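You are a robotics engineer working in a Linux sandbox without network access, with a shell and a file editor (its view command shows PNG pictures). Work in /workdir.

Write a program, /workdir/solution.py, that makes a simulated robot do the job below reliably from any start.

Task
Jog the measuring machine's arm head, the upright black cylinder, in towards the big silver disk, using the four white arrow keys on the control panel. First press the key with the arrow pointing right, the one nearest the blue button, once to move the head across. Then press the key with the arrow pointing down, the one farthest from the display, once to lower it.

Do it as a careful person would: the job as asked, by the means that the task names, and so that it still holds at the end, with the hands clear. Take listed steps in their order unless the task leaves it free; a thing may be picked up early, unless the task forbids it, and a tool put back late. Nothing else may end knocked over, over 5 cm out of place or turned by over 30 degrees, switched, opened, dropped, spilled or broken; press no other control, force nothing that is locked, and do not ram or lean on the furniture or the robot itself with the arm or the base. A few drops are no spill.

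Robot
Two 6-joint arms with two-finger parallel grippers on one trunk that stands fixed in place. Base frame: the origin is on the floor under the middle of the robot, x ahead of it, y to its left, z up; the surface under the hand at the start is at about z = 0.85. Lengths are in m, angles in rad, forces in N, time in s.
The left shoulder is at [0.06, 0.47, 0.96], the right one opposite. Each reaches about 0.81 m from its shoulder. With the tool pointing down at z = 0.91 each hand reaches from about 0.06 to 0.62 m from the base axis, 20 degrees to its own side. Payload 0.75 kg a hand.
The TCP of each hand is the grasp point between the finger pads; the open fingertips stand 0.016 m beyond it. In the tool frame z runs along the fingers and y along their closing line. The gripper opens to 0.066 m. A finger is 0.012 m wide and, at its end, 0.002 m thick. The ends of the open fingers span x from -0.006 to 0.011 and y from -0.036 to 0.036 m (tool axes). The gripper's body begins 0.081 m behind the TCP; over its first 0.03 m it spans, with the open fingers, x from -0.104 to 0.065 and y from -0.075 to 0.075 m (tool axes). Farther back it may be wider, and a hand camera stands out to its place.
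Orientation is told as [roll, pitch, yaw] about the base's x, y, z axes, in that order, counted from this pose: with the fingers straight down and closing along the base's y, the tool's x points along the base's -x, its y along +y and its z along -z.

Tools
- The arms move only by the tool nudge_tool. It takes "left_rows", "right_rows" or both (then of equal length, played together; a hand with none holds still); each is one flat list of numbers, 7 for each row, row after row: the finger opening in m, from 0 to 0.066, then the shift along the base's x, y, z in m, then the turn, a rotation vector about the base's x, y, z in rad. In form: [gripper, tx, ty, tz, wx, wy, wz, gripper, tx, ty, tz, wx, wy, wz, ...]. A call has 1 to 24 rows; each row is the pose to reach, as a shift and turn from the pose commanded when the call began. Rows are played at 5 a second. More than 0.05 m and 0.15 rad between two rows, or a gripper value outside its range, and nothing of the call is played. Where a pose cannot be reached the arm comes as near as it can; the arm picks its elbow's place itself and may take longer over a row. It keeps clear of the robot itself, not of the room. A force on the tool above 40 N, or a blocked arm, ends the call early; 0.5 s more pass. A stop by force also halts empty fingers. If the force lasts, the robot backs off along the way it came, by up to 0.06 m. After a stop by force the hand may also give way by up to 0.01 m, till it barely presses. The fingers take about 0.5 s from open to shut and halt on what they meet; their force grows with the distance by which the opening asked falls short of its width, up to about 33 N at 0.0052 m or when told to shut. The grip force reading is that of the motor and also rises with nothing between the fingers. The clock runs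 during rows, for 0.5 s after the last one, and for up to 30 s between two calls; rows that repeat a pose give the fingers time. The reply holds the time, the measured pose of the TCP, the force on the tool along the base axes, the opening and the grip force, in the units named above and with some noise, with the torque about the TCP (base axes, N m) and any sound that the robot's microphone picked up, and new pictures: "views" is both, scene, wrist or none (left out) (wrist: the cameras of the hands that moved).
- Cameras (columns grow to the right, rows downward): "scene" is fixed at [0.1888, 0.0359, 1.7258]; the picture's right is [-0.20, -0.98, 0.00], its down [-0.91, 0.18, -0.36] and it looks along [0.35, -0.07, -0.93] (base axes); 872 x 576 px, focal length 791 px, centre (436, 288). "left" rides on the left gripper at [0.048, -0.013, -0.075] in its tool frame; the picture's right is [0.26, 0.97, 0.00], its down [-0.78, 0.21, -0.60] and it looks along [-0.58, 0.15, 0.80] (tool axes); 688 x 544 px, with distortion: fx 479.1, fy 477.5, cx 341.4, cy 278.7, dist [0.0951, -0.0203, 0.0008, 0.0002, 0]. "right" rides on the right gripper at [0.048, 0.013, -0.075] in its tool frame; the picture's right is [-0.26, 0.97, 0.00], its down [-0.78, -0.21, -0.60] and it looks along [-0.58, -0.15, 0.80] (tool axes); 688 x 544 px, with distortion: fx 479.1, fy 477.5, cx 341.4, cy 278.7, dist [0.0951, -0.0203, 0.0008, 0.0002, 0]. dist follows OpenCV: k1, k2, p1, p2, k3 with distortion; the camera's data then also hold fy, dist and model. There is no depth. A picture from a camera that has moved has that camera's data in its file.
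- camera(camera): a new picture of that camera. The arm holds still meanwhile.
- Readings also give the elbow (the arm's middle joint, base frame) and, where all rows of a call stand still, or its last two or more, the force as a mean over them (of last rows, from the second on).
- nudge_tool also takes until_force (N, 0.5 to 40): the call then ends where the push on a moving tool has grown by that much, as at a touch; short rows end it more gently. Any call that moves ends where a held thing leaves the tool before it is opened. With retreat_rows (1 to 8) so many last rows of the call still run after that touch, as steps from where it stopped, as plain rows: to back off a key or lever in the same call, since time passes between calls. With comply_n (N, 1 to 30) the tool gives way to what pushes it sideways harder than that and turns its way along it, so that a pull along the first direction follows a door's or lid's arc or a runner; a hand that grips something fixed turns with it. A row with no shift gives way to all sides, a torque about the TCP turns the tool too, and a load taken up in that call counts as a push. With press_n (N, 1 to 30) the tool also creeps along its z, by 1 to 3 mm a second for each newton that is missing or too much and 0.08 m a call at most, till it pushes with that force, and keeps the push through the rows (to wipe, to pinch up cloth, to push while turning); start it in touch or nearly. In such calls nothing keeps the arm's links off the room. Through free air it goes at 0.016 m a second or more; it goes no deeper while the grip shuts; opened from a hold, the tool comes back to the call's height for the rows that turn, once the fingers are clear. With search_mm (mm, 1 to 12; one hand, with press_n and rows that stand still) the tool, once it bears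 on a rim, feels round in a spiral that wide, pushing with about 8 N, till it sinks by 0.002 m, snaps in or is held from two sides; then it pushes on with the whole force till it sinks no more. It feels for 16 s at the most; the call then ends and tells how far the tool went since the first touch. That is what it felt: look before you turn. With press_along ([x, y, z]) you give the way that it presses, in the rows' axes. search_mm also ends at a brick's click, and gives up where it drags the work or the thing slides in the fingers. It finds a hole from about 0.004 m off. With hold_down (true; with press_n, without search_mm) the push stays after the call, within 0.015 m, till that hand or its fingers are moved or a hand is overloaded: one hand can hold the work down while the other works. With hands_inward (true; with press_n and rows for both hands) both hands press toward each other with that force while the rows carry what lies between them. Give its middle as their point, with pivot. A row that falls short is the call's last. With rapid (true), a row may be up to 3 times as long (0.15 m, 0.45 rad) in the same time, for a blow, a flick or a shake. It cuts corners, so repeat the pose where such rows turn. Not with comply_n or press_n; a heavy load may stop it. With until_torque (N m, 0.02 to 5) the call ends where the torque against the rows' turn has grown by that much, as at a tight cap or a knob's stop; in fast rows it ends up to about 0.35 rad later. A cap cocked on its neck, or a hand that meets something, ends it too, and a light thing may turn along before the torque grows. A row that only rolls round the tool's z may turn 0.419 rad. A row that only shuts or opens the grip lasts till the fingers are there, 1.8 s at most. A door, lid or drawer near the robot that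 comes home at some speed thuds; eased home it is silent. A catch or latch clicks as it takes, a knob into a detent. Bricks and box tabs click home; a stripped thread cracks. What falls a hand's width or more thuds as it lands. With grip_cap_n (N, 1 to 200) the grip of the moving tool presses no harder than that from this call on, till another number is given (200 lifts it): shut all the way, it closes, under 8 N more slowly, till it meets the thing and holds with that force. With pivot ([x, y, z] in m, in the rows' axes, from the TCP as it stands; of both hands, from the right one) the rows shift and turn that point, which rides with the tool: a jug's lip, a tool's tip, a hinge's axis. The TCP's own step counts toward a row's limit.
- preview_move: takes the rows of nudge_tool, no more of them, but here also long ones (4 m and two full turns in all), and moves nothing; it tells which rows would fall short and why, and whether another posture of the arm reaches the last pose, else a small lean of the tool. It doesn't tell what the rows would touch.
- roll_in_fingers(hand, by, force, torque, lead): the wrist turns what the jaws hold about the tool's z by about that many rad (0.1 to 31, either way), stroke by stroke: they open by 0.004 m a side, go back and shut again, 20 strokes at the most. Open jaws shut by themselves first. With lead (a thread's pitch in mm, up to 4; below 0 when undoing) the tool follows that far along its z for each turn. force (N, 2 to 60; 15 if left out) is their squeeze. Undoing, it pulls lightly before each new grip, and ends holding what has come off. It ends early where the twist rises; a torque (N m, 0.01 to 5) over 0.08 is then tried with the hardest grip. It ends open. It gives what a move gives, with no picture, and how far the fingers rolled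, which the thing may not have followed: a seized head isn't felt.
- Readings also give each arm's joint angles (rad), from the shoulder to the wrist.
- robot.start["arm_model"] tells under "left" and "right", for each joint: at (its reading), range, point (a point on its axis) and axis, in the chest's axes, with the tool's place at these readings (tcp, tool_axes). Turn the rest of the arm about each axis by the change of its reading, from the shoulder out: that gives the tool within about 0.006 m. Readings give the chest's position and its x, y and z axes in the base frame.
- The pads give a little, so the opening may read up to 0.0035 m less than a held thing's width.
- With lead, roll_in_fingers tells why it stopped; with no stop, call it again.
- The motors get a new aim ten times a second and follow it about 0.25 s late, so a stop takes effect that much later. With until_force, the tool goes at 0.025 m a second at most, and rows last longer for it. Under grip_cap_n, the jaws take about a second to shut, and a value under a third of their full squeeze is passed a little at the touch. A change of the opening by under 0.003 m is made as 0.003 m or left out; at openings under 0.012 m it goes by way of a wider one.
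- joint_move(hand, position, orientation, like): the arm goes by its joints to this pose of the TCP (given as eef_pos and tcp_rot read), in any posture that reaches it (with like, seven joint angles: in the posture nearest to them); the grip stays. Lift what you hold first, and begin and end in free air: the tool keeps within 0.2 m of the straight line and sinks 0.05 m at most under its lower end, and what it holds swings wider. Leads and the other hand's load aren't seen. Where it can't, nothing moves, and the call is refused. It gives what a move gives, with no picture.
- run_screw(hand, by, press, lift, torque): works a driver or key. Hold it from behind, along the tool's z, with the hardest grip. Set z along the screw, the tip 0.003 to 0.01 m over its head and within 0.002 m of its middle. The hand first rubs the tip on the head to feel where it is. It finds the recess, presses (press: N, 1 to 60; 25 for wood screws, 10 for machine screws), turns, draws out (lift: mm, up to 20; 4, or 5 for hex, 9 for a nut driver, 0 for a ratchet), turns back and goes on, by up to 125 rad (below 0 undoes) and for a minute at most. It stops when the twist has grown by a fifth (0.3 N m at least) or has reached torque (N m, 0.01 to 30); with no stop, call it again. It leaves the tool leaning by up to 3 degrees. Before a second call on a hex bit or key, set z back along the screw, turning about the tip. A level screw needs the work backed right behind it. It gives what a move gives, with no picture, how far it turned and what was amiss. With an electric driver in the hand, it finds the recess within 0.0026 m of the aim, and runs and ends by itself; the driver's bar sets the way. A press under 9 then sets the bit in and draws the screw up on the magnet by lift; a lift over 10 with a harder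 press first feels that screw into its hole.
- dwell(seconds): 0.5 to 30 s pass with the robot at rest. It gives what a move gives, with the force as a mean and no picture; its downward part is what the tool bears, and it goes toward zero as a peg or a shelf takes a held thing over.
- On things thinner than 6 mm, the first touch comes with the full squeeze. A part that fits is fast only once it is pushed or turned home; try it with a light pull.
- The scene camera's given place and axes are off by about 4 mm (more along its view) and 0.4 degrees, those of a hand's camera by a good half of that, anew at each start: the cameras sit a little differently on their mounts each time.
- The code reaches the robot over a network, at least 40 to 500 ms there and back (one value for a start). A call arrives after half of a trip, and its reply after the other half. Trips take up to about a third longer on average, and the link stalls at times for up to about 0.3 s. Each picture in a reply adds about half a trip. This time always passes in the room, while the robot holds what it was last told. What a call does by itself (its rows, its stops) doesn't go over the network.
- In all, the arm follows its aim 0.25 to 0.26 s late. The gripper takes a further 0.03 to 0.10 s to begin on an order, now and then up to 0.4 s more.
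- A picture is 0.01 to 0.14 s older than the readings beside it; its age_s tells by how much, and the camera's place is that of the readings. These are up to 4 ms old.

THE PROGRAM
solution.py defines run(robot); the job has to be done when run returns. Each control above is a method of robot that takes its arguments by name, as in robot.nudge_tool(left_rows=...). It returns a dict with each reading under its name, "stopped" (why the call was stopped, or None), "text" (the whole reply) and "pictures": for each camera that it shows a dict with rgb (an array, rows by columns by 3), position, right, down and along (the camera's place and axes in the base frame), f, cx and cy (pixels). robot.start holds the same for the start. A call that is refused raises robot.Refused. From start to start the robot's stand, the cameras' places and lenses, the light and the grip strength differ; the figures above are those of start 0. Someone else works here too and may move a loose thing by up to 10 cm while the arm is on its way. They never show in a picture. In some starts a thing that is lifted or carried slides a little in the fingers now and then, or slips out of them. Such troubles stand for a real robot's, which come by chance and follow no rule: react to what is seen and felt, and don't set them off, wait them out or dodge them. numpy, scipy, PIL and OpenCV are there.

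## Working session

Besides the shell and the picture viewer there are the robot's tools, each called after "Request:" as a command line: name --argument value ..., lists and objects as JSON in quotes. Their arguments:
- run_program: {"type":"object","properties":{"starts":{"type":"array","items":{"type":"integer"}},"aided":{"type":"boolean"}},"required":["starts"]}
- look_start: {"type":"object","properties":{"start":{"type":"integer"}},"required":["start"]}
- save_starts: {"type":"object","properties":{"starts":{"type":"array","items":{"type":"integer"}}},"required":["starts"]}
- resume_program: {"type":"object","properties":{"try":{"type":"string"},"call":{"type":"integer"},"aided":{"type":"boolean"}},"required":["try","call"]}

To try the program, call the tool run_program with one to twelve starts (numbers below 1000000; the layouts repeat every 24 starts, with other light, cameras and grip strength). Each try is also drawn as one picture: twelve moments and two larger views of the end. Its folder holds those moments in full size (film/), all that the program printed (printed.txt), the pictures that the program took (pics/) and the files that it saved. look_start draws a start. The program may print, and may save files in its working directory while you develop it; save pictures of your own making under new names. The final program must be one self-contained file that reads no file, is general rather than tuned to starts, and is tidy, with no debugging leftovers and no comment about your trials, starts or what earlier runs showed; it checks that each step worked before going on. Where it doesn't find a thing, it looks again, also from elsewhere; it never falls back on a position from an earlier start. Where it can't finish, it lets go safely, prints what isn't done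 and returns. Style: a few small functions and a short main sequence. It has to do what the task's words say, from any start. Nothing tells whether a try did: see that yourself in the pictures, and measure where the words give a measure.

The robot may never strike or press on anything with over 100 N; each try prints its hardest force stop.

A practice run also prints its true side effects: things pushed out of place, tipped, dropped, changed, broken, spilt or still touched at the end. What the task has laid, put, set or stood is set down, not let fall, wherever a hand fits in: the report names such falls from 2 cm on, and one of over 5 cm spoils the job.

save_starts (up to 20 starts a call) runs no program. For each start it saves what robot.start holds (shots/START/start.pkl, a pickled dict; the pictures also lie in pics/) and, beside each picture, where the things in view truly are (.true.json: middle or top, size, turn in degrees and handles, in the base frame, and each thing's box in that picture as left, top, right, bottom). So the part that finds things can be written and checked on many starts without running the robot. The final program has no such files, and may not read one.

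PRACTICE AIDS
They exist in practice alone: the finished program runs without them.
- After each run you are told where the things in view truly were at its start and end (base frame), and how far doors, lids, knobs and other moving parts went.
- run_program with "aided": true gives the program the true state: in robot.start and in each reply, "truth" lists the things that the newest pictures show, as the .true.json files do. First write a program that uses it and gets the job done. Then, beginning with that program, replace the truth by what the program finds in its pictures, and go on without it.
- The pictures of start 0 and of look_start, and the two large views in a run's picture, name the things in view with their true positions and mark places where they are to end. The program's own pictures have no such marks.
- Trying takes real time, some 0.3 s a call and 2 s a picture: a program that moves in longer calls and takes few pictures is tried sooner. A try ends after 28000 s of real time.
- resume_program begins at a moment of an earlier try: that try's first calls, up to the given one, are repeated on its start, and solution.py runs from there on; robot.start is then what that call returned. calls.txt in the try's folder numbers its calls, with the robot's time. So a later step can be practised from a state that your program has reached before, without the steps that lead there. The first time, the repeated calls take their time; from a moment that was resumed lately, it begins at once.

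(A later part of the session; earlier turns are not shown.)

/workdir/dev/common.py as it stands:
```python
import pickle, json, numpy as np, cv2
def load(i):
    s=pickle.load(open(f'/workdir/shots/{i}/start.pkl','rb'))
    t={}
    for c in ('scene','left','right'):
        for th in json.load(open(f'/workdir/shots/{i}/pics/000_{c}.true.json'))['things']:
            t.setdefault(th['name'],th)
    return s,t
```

View /workdir/dev/m0.png

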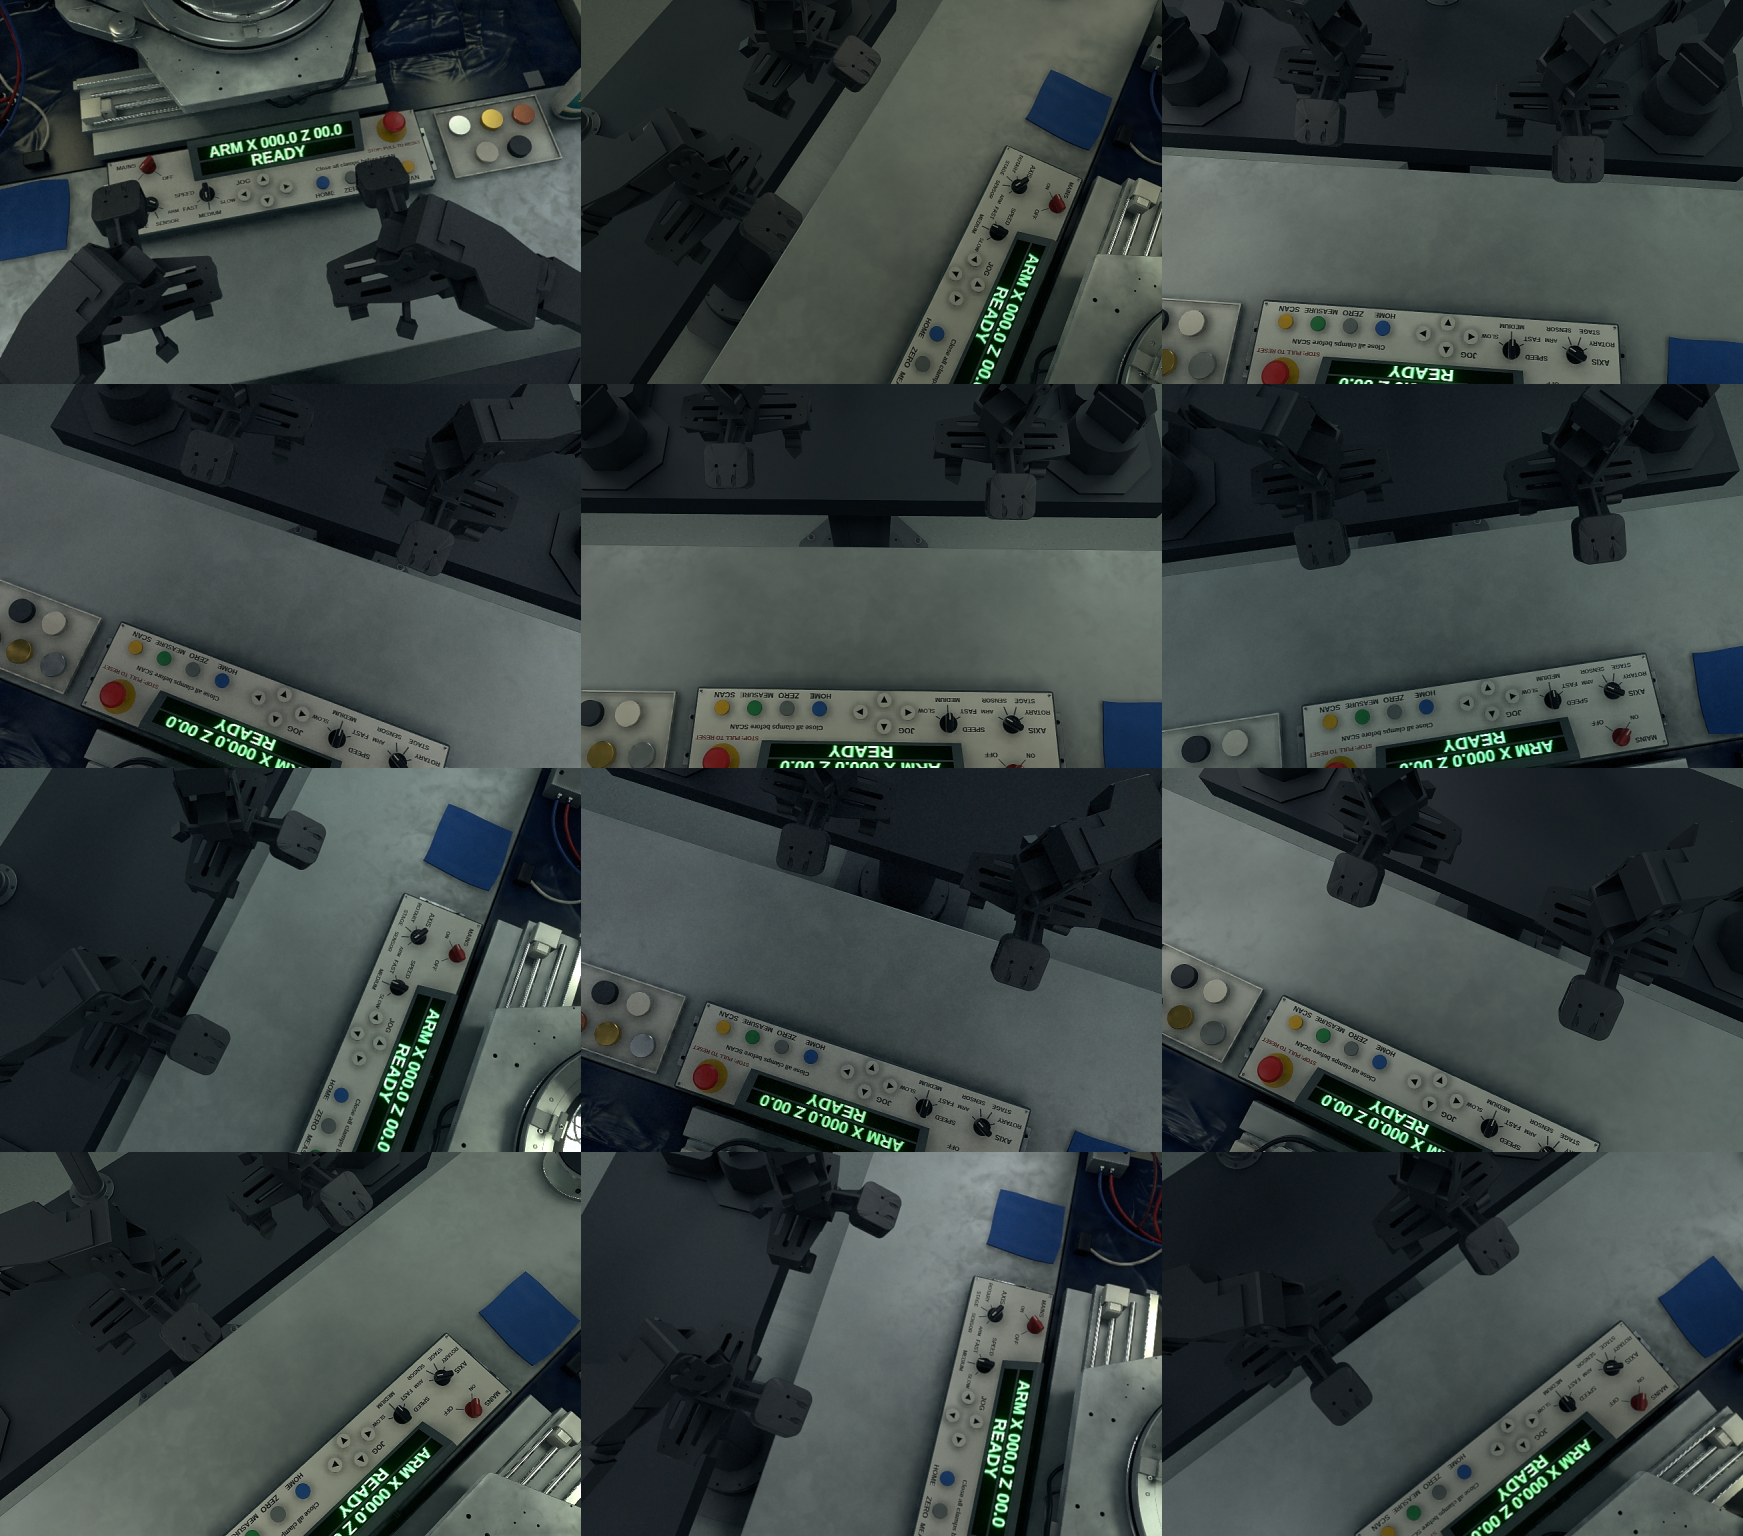

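View /workdir/dev/m1.png

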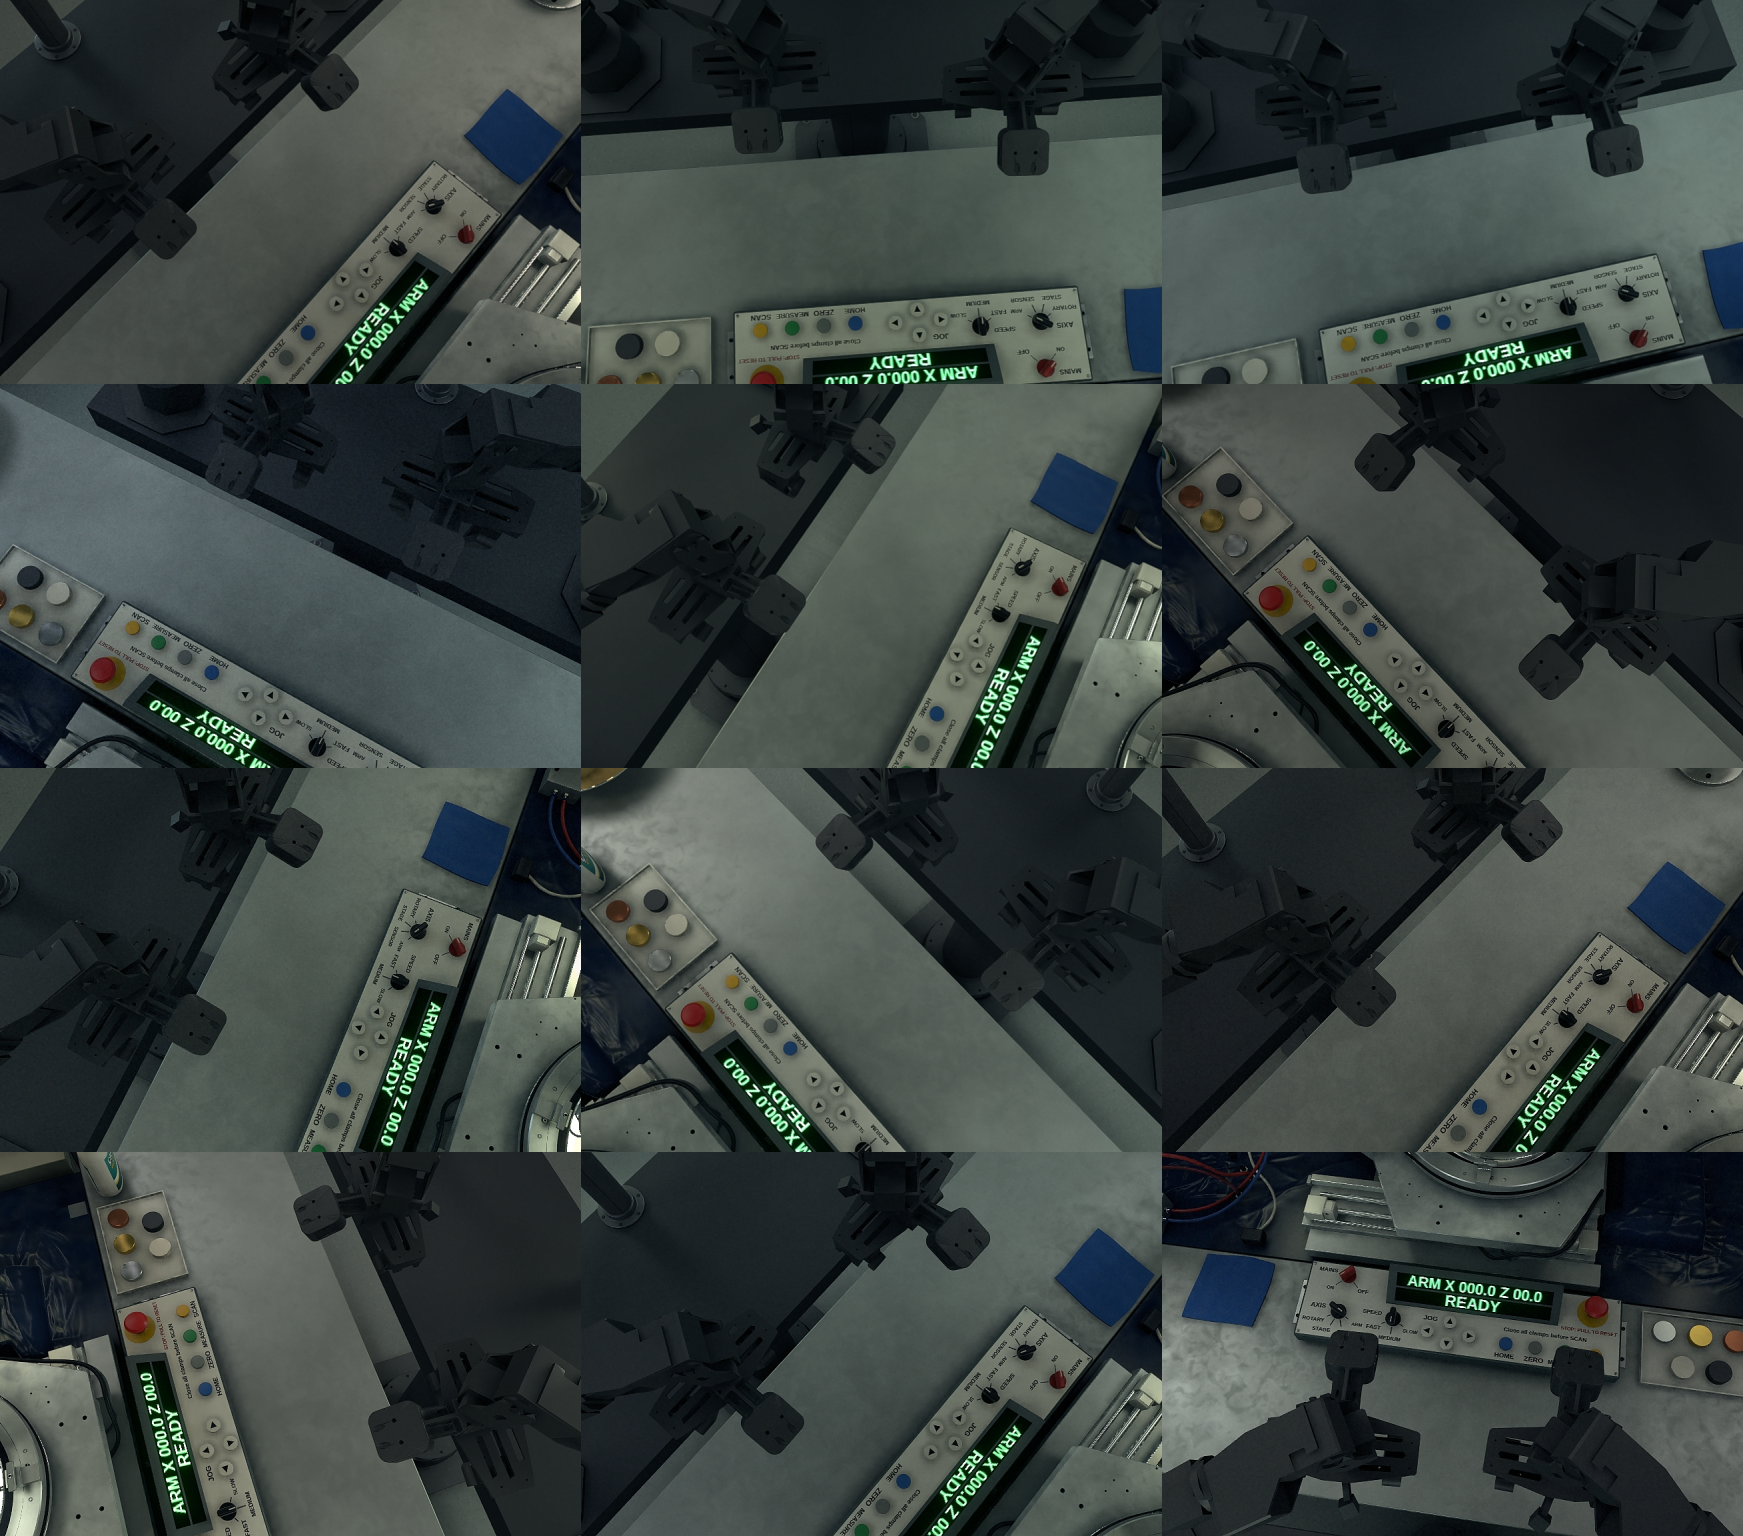

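```bash
cd /workdir; cat >> dev/common.py <<'E'
def proj(p,X):
    d=np.asarray(X,float)-p['position']
    x,y,z=d@p['right'],d@p['down'],d@p['along']
    x,y=x/z,y/z
    if 'dist' in p:
        k1,k2,p1,p2,k3=p['dist']; r2=x*x+y*y
        rad=1+k1*r2+k2*r2*r2+k3*r2**3
        x,y=x*rad+2*p1*x*y+p2*(r2+2*x*x), y*rad+p1*(r2+2*y*y)+2*p2*x*y
    return np.array([p['f']*x+p['cx'],p.get('fy',p['f'])*y+p['cy']])
E
python3 -c "
import sys; sys.path.insert(0,'dev')
from common import *
ims=[]
for i in [0,2,7,15,23,31]:
    s,t=load(i)
    p=s['pictures']['scene']
    c=proj(p,np.array(t['jog right key']['handles'][0])+[0,0.02,0])
    im=cv2.getRectSubPix(p['rgb'][...,::-1].copy(),(180,140),tuple(c))
    ims.append(cv2.resize(im,None,fx=3,fy=3,interpolation=cv2.INTER_CUBIC))
cv2.imwrite('dev/a.png',np.vstack([np.hstack(ims[:3]),np.hstack(ims[3:])]))
ims=[]
for i in [0,1,3,31]:
    s,t=load(i)
    ims.append(np.hstack([s['pictures'][c]['rgb'][...,::-1] for c in ('left','right')]))
cv2.imwrite('dev/b.png',cv2.resize(np.vstack([np.hstack(ims[:2]),np.hstack(ims[2:])]),None,fx=.65,fy=.65,interpolation=cv2.INTER_AREA))
s,t=load(31)
cv2.imwrite('dev/c.png',s['pictures']['scene']['rgb'][...,::-1])
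print(s['text'])
print(t.keys())
"
```

```text
clock: 0.0
left_eef_pos: [0.3057, 0.1796, 1.1135]
left_tcp_rot: [0.009, 0.005, 0.0]
left_force: [-0.5, -0.6, 0.9]
left_torque: [0.03, 0.05, -0.03]
left_opening: 0.066
left_finger_force: 0.1
left_joint angles: [0.869, 0.098, 0.0, 1.269, 0.0, 1.785, 0.867]
left_elbow: [0.117, 0.402, 1.2528]
right_eef_pos: [0.3471, -0.6958, 1.0987]
right_tcp_rot: [0.023, 0.03, 0.0]
right_force: [0.3, -0.4, 0.5]
right_torque: [0.01, 0.02, 0.01]
right_opening: 0.066
right_finger_force: 0.1
right_joint angles: [-0.665, 0.054, 0.0, 1.375, -0.002, 1.749, -0.667]
right_elbow: [0.1202, -0.517, 1.256]
chest position: [0.0002, -0.0002, 0.96]
chest axes: [[1.0, 0.0, 0.0], [0.0, 1.0, 0.0], [0.0, 0.0, 1.0]]
dict_keys(['jog right key', 'jog down key', 'gold-coated disk', 'jog left key', 'speed dial', 'spray bottle', 'axis dial', 'jog up key', 'home key', 'mains switch', 'zero key', 'graphite sample'])
```

View /workdir/dev/a.png

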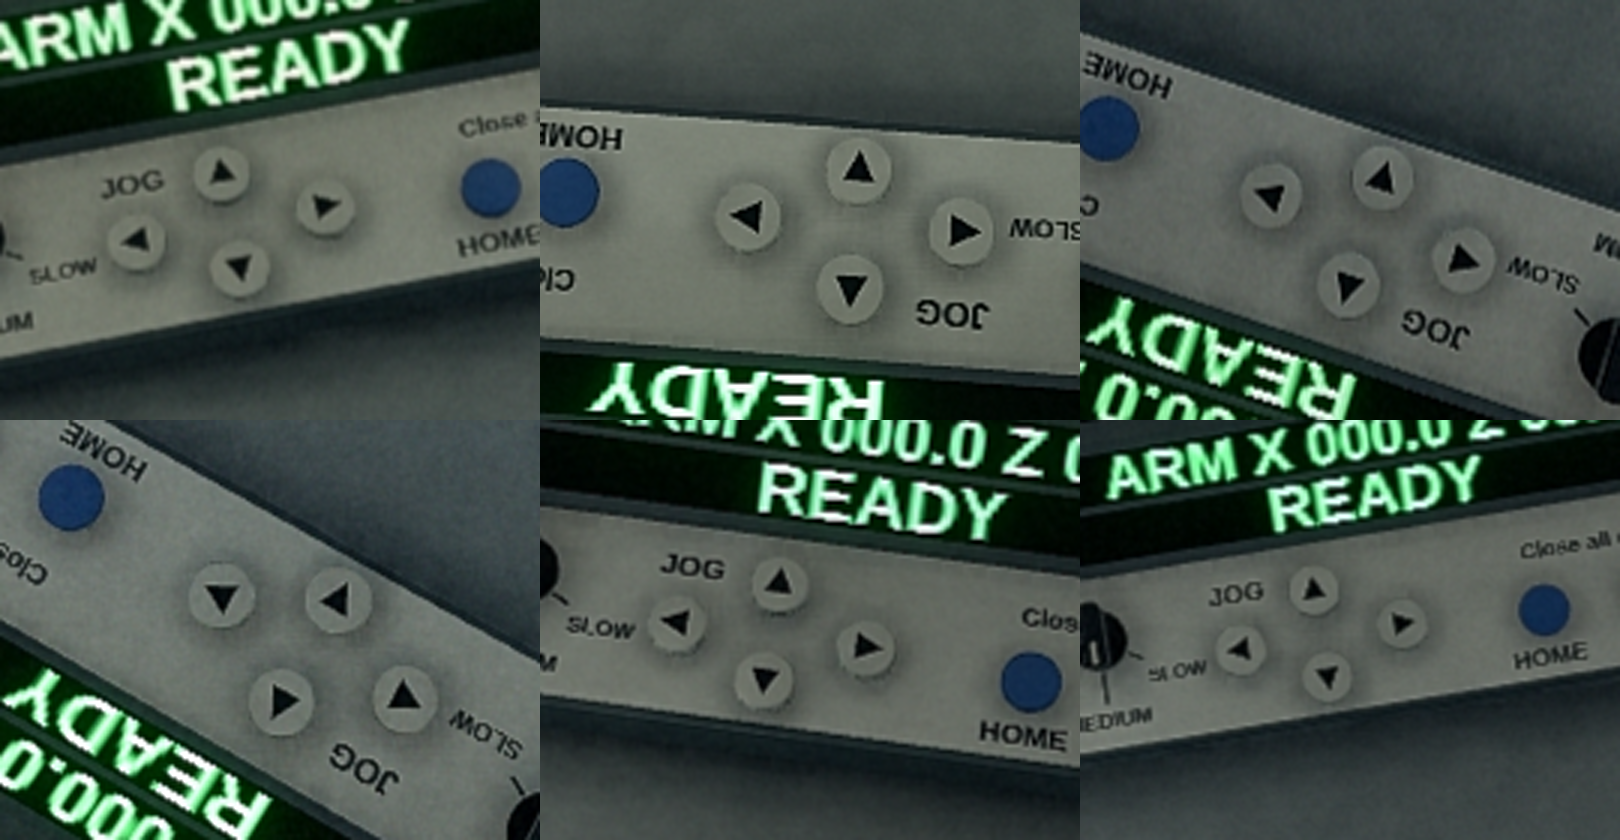

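View /workdir/dev/b.png

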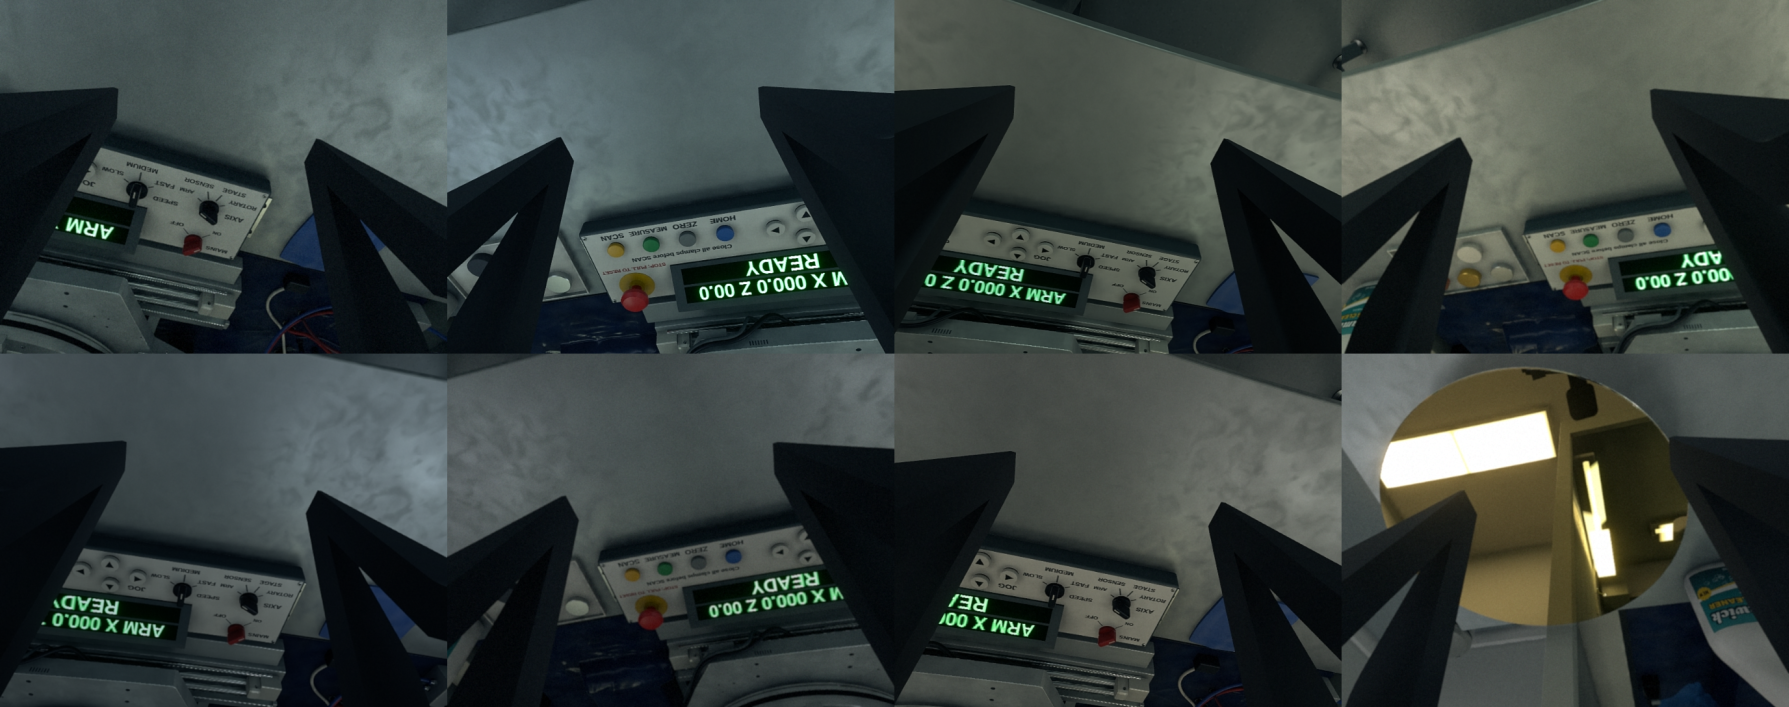

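View /workdir/dev/c.png

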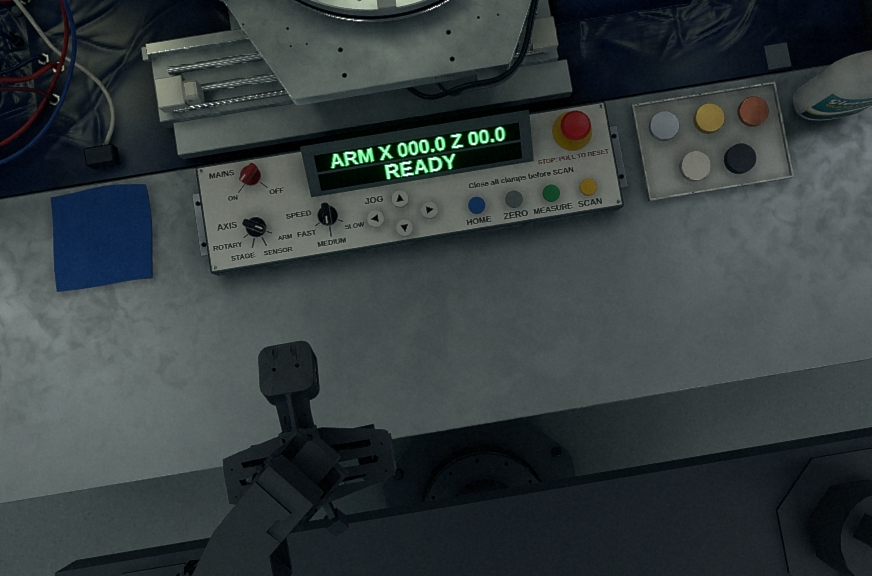

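```bash
cd /workdir; cat > dev/ortho.py <<'E'
import sys; sys.path.insert(0,'/workdir/dev')
from common import *
def ortho(p,c,z,xr,yr,res):
    xs=c[0]+np.arange(xr[1],xr[0],-res); ys=c[1]+np.arange(yr[1],yr[0],-res)
    Y,X=np.meshgrid(ys,xs)
    P=np.stack([X,Y,np.full_like(X,z)],-1)
    uv=proj(p,P).astype(np.float32)
    return cv2.remap(p['rgb'],uv[0],uv[1],cv2.INTER_CUBIC)
if __name__=='__main__':
    acc=None;n=0
    res=0.00025
    ref=None
    warps=[]
    for i in [2]+list(range(40)):
        s,t=load(i); p=s['pictures']['scene']
        c=np.array(t['jog right key']['handles'][0])+[0,0.036,0]
        o=ortho(p,c,0.888,(-0.04,0.13),(-0.22,0.13),res)
        g=cv2.cvtColor(o,cv2.COLOR_RGB2GRAY).astype(np.float32)
        m=np.zeros(g.shape,np.uint8); m[int(0.098/res):int(0.160/res),int(0.08/res):int(0.245/res)]=255
        if ref is None: ref=g; continue
        y0,y1,x0,x1=int(0.098/res),int(0.158/res),int(0.08/res),int(0.245/res)
        r=cv2.matchTemplate(g,ref[y0:y1,x0:x1],cv2.TM_CCOEFF_NORMED); _,mx,_,loc=cv2.minMaxLoc(r)
        M=np.float32([[1,0,loc[0]-x0],[0,1,loc[1]-y0]])
        print(i,round(mx,2),(loc[0]-x0)*res*1e3,(loc[1]-y0)*res*1e3)
        w=cv2.warpAffine(o,M,g.shape[::-1],flags=cv2.WARP_INVERSE_MAP)
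        warps.append(w)
    med=np.median(np.array(warps),0).astype(np.uint8)
    cv2.imwrite('dev/a.png',np.clip(med[...,::-1]*1.5,0,255).astype(np.uint8))
    np.save('dev/med.npy',med)
E
python3 dev/ortho.py | tr '\n' ';'
```

```text
0 0.61 0.25 6.25;1 0.7 7.25 1.5;2 1.0 0.0 0.0;3 0.9 -5.5 9.5;4 0.85 -7.75 4.25;5 0.87 6.75 9.25;6 0.69 4.0 0.75;7 0.75 8.75 0.75;8 0.82 1.75 -3.2500000000000004;9 0.75 -3.2500000000000004 8.25;10 0.71 -4.500000000000001 -0.25;11 0.79 -4.0 7.25;12 0.82 5.0 7.75;13 0.76 1.25 0.0;14 0.85 -5.0 10.5;15 0.88 0.25 6.0;16 0.74 -1.0 4.500000000000001;17 0.74 9.25 12.0;18 0.68 -6.500000000000001 0.25;19 0.85 -6.0 2.2500000000000004;20 0.76 4.0 5.5;21 0.8 -0.5 0.5;22 0.8 -2.2500000000000004 1.0;23 0.61 2.2500000000000004 11.0;24 0.68 3.5 2.75;25 0.74 5.5 6.75;26 0.95 0.75 0.0;27 0.88 2.2500000000000004 3.0;28 0.87 5.5 11.25;29 0.85 3.5 6.25;30 0.67 -6.25 0.25;31 0.71 3.0 5.0;32 0.71 -5.0 11.0;33 0.77 0.0 0.0;34 0.76 -3.75 3.75;35 0.89 2.5 0.5;36 0.82 0.5 3.0;37 0.85 0.25 2.0;38 0.9 -2.0 2.5;39 0.9 7.75 8.0;
```

View /workdir/dev/a.png

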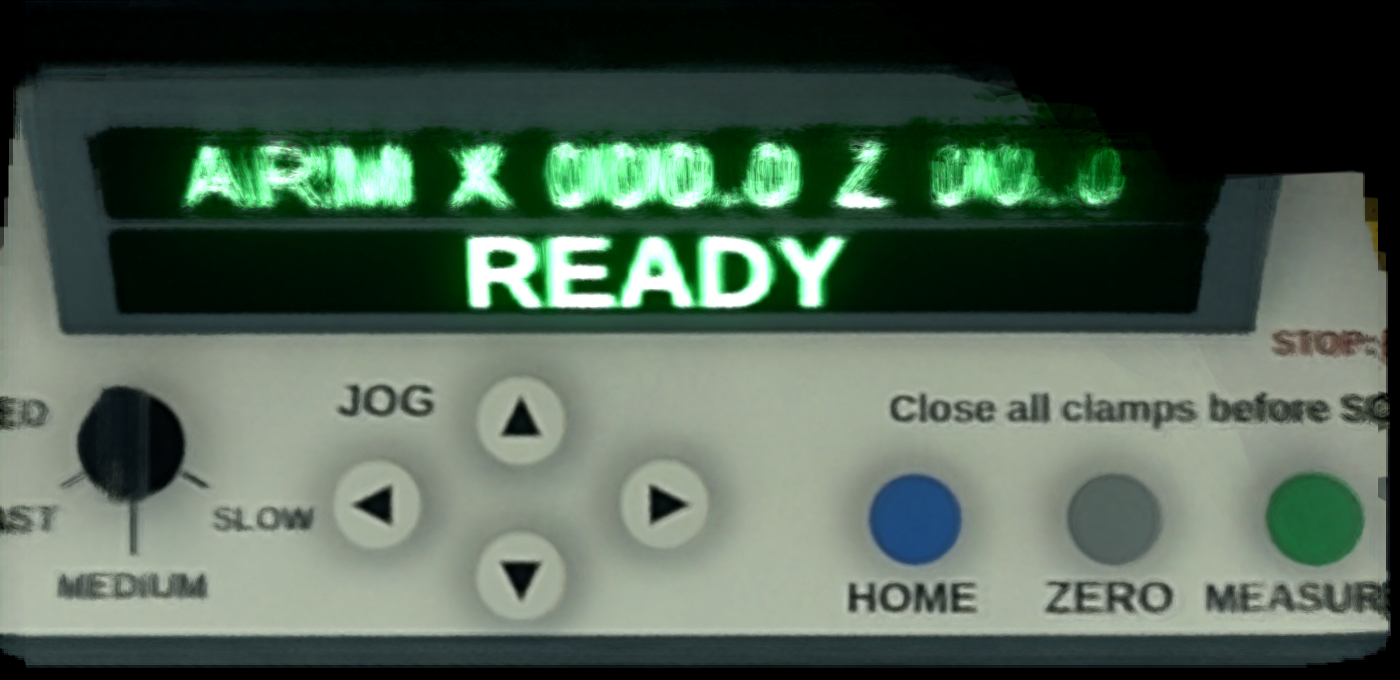

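```bash
cd /workdir; cat > dev/base.py <<'E'
import numpy as np, cv2, pickle
from scipy.spatial.transform import Rotation as Rot
R0=np.diag([-1.,1,-1])
def pose(r,h):
    return np.array(r[h+'_eef_pos']), Rot.from_euler('xyz',r[h+'_tcp_rot']).as_matrix()@R0
def rpy(R): return Rot.from_matrix(R@R0).as_euler('xyz').tolist()
def lean(key,t,phi):
    u=np.array([key[0]-0.06,key[1]-0.47,0]);u/=np.linalg.norm(u)
    up=np.array([0,0,1.])
    z=u*np.sin(t)-up*np.cos(t); a=-u*np.cos(t)-up*np.sin(t); b=np.cross(up,-u)
    x=a*np.cos(phi)+b*np.sin(phi)
    return np.column_stack([x,np.cross(z,x),z])
def brief(r,h='left'):
    return f"t={r['clock']:.2f} p={r[h+'_eef_pos']} rot={r[h+'_tcp_rot']} F={r[h+'_force']} q={r[h+'_joint angles']} stop={r['stopped']}"
def rows(d,w,g,step=0.03,ang=0.13,hold=1):
    n=max(1,int(np.ceil(max(np.linalg.norm(d)/step,np.linalg.norm(w)/ang))))
    out=[]
    for k in list(range(1,n+1))+[n]*hold:
        out+= [g,*(np.array(d)*k/n),*(np.array(w)*k/n)]
    return [float(v) for v in out]
def goto(robot,r,h,p,R,g=0.0,**kw):
    p0,Rr=pose(r,h)
    w=Rot.from_matrix(R@Rr.T).as_rotvec()
    return robot.nudge_tool(**{h+'_rows':rows(p-p0,w,g)},**kw)
E
cat dev/base.py > solution.py; cat >> solution.py <<'E'
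def run(robot):
    r=robot.start
    T={t['name']:t for t in (r['truth'] if isinstance(r['truth'],list) else r['truth']['things'])}
    key=np.array(T['jog right key']['handles'][0])
    log=[]
    r=robot.joint_move(hand='right',position=[key[0]-0.13,key[1]-0.27,1.08],orientation=[0,0,0.75])
    print(brief(r,'right'))
    log.append(robot.camera(camera='right'))
    for phi in (0.8,1.57,2.2,0.8,-0.8,-1.57,-2.2):
        R=lean(key,np.radians(35),phi)
        p=key+[0,0,0.06]-R@np.array([0,0,0.016])
        if phi==0.8 and len(log)==1:
            r=goto(robot,r,'left',p+[-0.06,0.06,0.06],R)
        r=goto(robot,r,'left',p,R,views='both' if phi in(2.2,-2.2) else 'wrist')
        print(phi,p,rpy(R),brief(r)); log.append(r)
    print(r['text'])
    log.append(robot.camera(camera='right'))
    print(log[-1].keys())
    pickle.dump(log,open('log.pkl','wb'))
E
```

```text
(no output)
```

Request:
run_program --starts '[0]' --aided true

```text
start 0: the program ran to its end; ended at 20 s after 11 calls; force stops 0; side effects: none; picture: runs/003_start0/film.png
truly, at the start (base frame, m): jog right key middle [0.522, -0.022, 0.885], slid to -0.0 (shut 0.0, open 0.002); jog down key middle [0.504, 0.014, 0.885], slid to -0.0 (shut 0.0, open 0.002); speed dial middle [0.537, 0.112, 0.89], turned to 60.0 degrees (shut 0.0, open 120.0); axis dial middle [0.537, 0.208, 0.89], turned to 0.0 degrees (shut 0.0, open 120.0); jog left key middle [0.522, 0.05, 0.885], slid to -0.0 (shut 0.0, open 0.002); home key middle [0.518, -0.085, 0.885], slid to -0.0 (shut 0.0, open 0.002); zero key middle [0.518, -0.135, 0.885], slid to -0.0 (shut 0.0, open 0.002); measure key middle [0.518, -0.185, 0.885], slid to -0.0 (shut 0.0, open 0.002); jog up key middle [0.543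, 0.014, 0.885], slid to -0.0 (shut 0.0, open 0.002); scan key middle [0.518, -0.235, 0.885], slid to -0.0 (shut 0.0, open 0.002); mains switch middle [0.607, 0.205, 0.89], turned to 90.0 degrees (shut 0.0, open 90.0); emergency stop middle [0.597, -0.228, 0.905], slid to -0.0 (shut 0.0, open 0.006); microfibre cloth middle [0.564, 0.422, 0.853], its own corners [[0.499, 0.492, 0.853], [0.496, 0.362, 0.855], [0.625, 0.354, 0.853], [0.628, 0.484, 0.853]], 100% lying open
truly, at the end (base frame, m): jog right key middle [0.522, -0.022, 0.885], slid to -0.0 (shut 0.0, open 0.002); jog down key middle [0.504, 0.014, 0.885], slid to -0.0 (shut 0.0, open 0.002); jog up key middle [0.543, 0.014, 0.885], slid to -0.0 (shut 0.0, open 0.002); home key middle [0.518, -0.085, 0.885], slid to -0.0 (shut 0.0, open 0.002); jog left key middle [0.522, 0.05, 0.885], slid to -0.0 (shut 0.0, open 0.002); zero key middle [0.518, -0.135, 0.885], slid to -0.0 (shut 0.0, open 0.002); speed dial middle [0.537, 0.112, 0.89], turned to 60.0 degrees (shut 0.0, open 120.0); measure key middle [0.518, -0.185, 0.885], slid to -0.0 (shut 0.0, open 0.002); scan key middle [0.518, -0.235, 0.885], slid to -0.0 (shut 0.0, open 0.002); emergency stop middle [0.597, -0.228, 0.905], slid to -0.0 (shut 0.0, open 0.006); axis dial middle [0.537, 0.208, 0.89], turned to 0.0 degrees (shut 0.0, open 120.0); mains switch middle [0.607, 0.205, 0.89], turned to 90.0 degrees (shut 0.0, open 90.0); alumina sample middle [0.527, -0.389, 0.859], turned -90.0 degrees; front disk clamp middle [0.788, -0.011, 1.002], turned to 0.0 degrees (shut 0.0, open 90.0); graphite sample middle [0.527, -0.451, 0.86], turned -90.0 degrees; steel sample middle [0.589, -0.358, 0.858], turned -90.0 degrees
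truly, parts that move: jog right key slides from 0 (shut) to 2 (open) mm: -0 at the start, -0 to -0 on the way, -0 at the end; jog down key slides from 0 (shut) to 2 (open) mm: -0 at the start, -0 to -0 on the way, -0 at the end; speed dial turns from 0 (shut) to 120 (open) degrees: 60 at the start, 60 to 60 on the way, 60 at the end; axis dial turns from 0 (shut) to 120 (open) degrees: 0 at the start, 0 to 0 on the way, 0 at the end; jog left key slides from 0 (shut) to 2 (open) mm: -0 at the start, -0 to -0 on the way, -0 at the end; home key slides from 0 (shut) to 2 (open) mm: -0 at the start, -0 to -0 on the way, -0 at the end; zero key slides from 0 (shut) to 2 (open) mm: -0 at the start, -0 to -0 on the way, -0 at the end; measure key slides from 0 (shut) to 2 (open) mm: -0 at the start, -0 to -0 on the way, -0 at the end
836884, 0.08192661722409883] t=5.50 p=[0.5155, -0.0156, 0.9551] rot=[-0.458, -0.405, 0.077] F=[-20.5, 20.0, -4.3] q=[0.817, 0.778, 0.0, 0.833, 0.002, 0.93, 0.798] stop=None
1.57 [ 0.51571789 -0.01530997  0.96110643] [-0.6108650892246921, -0.00045675425279512183, 0.7533096692738497] t=7.50 p=[0.5173, -0.0138, 0.9583] rot=[-0.597, -0.011, 0.761] F=[-19.1, 20.0, -4.7] q=[0.817, 0.78, 0.0, 0.815, -0.014, 0.948, 1.578] stop=None
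2.2 [ 0.51571789 -0.01530997  0.96110643] [-0.5151315402985533, 0.34431331336241167, 1.2916249619789308] t=9.30 p=[0.5163, -0.0148, 0.9575] rot=[-0.513, 0.325, 1.3] F=[10.8, -12.3, 4.9] q=[0.822, 0.78, 0.0, 0.82, -0.026, 0.942, 2.217] stop=None
0.8 [ 0.51571789 -0.01530997  0.96110643] [-0.4654844323632546, -0.4110963258836884, 0.08192661722409883] t=12.40 p=[0.5136, -0.0169, 0.967] rot=[-0.469, -0.379, 0.075] F=[-13.6, 15.1, -3.4] q=[0.812, 0.784, 0.0, 0.78, 0.037, 0.986, 0.784] stop=None
-0.8 [ 0.51571789 -0.01530997  0.96110643] [0.465484432363255, -0.4110963258836886, -1.7155953067315437] t=15.80 p=[0.5161, -0.0152, 0.9622] rot=[0.434, -0.406, -1.719] F=[-3.1, 4.1, 2.5] q=[0.81, 0.792, 0.0, 0.775, 0.028, 0.988, -0.829] stop=None
-1.57 [ 0.51571789 -0.01530997  0.96110643] [0.6108650892246921, -0.00045675425279512183, -2.3869783587812945] t=17.80 p=[0.5168, -0.0147, 0.9501] rot=[0.592, -0.012, -2.395] F=[11.0, -12.7, 2.6] q=[0.81, 0.791, 0.0, 0.822, 0.023, 0.939, -1.59] stop=None
-2.2 [ 0.51571789 -0.01530997  0.96110643] [0.5151315402985535, 0.34431331336241167, -2.925293651486376] t=19.60 p=[0.5154, -0.0151, 0.9516] rot=[0.503, 0.314, -2.941] F=[-7.9, 7.7, -8.7] q=[0.81, 0.791, 0.0, 0.815, 0.031, 0.951, -2.224] stop=None
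clock: 19.6
left_eef_pos: [0.5154, -0.0151, 0.9516]
left_tcp_rot: [0.503, 0.314, -2.941]
left_force: [-7.9, 7.7, -8.7]
left_torque: [-0.23, -0.34, 0.02]
left_opening: 0.0
left_finger_force: 26.5
left_joint angles: [0.81, 0.791, 0.0, 0.815, 0.031, 0.951, -2.224]
left_elbow: [0.2359, 0.2849, 1.1292]
right_eef_pos: [0.3938, -0.2908, 1.0674]
right_tcp_rot: [0.007, 0.031, 0.747]
right_force: [8.1, 4.6, 1.7]
right_torque: [-0.11, 0.13, -0.07]
right_opening: 0.066
right_finger_force: 0.1
right_joint angles: [0.494, 0.087, 0.0, 1.438, -0.002, 1.648, -0.255]
right_elbow: [0.1349, -0.429, 1.2541]
left joints allow a turn about the tool's z of: [0.698, -5.236]
chest position: [-0.0001, -0.0001, 0.9601]
chest axes: [[1.0, 0.0, 0.0], [0.0, 1.0, 0.0], [0.0, 0.0, 1.0]]
dict_keys(['stopped', 'text', 'taken', 'truth', 'pictures'])
```

```bash
cd /workdir; ls runs/003_start0 runs/003_start0/pics; cat runs/003_start0/calls.txt | cut -c1-200; head -3 runs/003_start0/printed.txt; python3 -c "
import pickle,cv2,numpy as np,glob
log=pickle.load(open(glob.glob('runs/003_start0/**/log.pkl',recursive=True)[0],'rb'))
ims=[log[0]['pictures']['right']['rgb']]+[l['pictures']['left']['rgb'] for l in log[1:8]]+[log[8]['pictures']['right']['rgb']]
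im=np.vstack([np.hstack(ims[i*3:i*3+3]) for i in range(3)])
cv2.imwrite('dev/a.png',cv2.resize(im[...,::-1],None,fx=.8,fy=.8,interpolation=cv2.INTER_AREA))
print(log[-1]['text'],log[-1]['taken'])
"
```

```text
runs/003_start0:
calls.txt
film
film.png
log.pkl
pics
printed.txt
solution.py

runs/003_start0/pics:
000_left.json
000_left.png
000_right.json
000_right.png
000_scene.json
000_scene.png
002_right.json
002_right.png
004_left.json
004_left.png
006_left.json
006_left.png
007_left.json
007_left.png
007_scene.json
007_scene.png
008_left.json
008_left.png
009_left.json
009_left.png
011_left.json
011_left.png
012_left.json
012_left.png
012_scene.json
012_scene.png
013_right.json
013_right.png
1 1.7 s joint_move
2 1.8 s camera
3 4.0 s nudge_tool
4 5.5 s nudge_tool
5 7.5 s nudge_tool
6 9.3 s nudge_tool
7 12.4 s nudge_tool
8 15.8 s nudge_tool
9 17.8 s nudge_tool
10 19.6 s nudge_tool
11 19.7 s camera
t=1.70 p=[0.3951, -0.2898, 1.0673] rot=[0.005, 0.035, 0.749] F=[17.2, 10.2, 8.5] q=[0.496, 0.096, 0.0, 1.429, -0.003, 1.653, -0.253] stop=None
0.8 [ 0.51571789 -0.01530997  0.96110643] [-0.4654844323632546, -0.4110963258836884, 0.08192661722409883] t=5.50 p=[0.5155, -0.0156, 0.9551] rot=[-0.458, -0.405, 0.077] F=[-20.5, 20.0, -4.3] q=[0.817, 0.778, 0.0, 0.833, 0.002, 0.93, 0.798] stop=None
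1.57 [ 0.51571789 -0.01530997  0.96110643] [-0.6108650892246921, -0.00045675425279512183, 0.7533096692738497] t=7.50 p=[0.5173, -0.0138, 0.9583] rot=[-0.597, -0.011, 0.761] F=[-19.1, 20.0, -4.7] q=[0.817, 0.78, 0.0, 0.815, -0.014, 0.948, 1.578] stop=None
taken 
```

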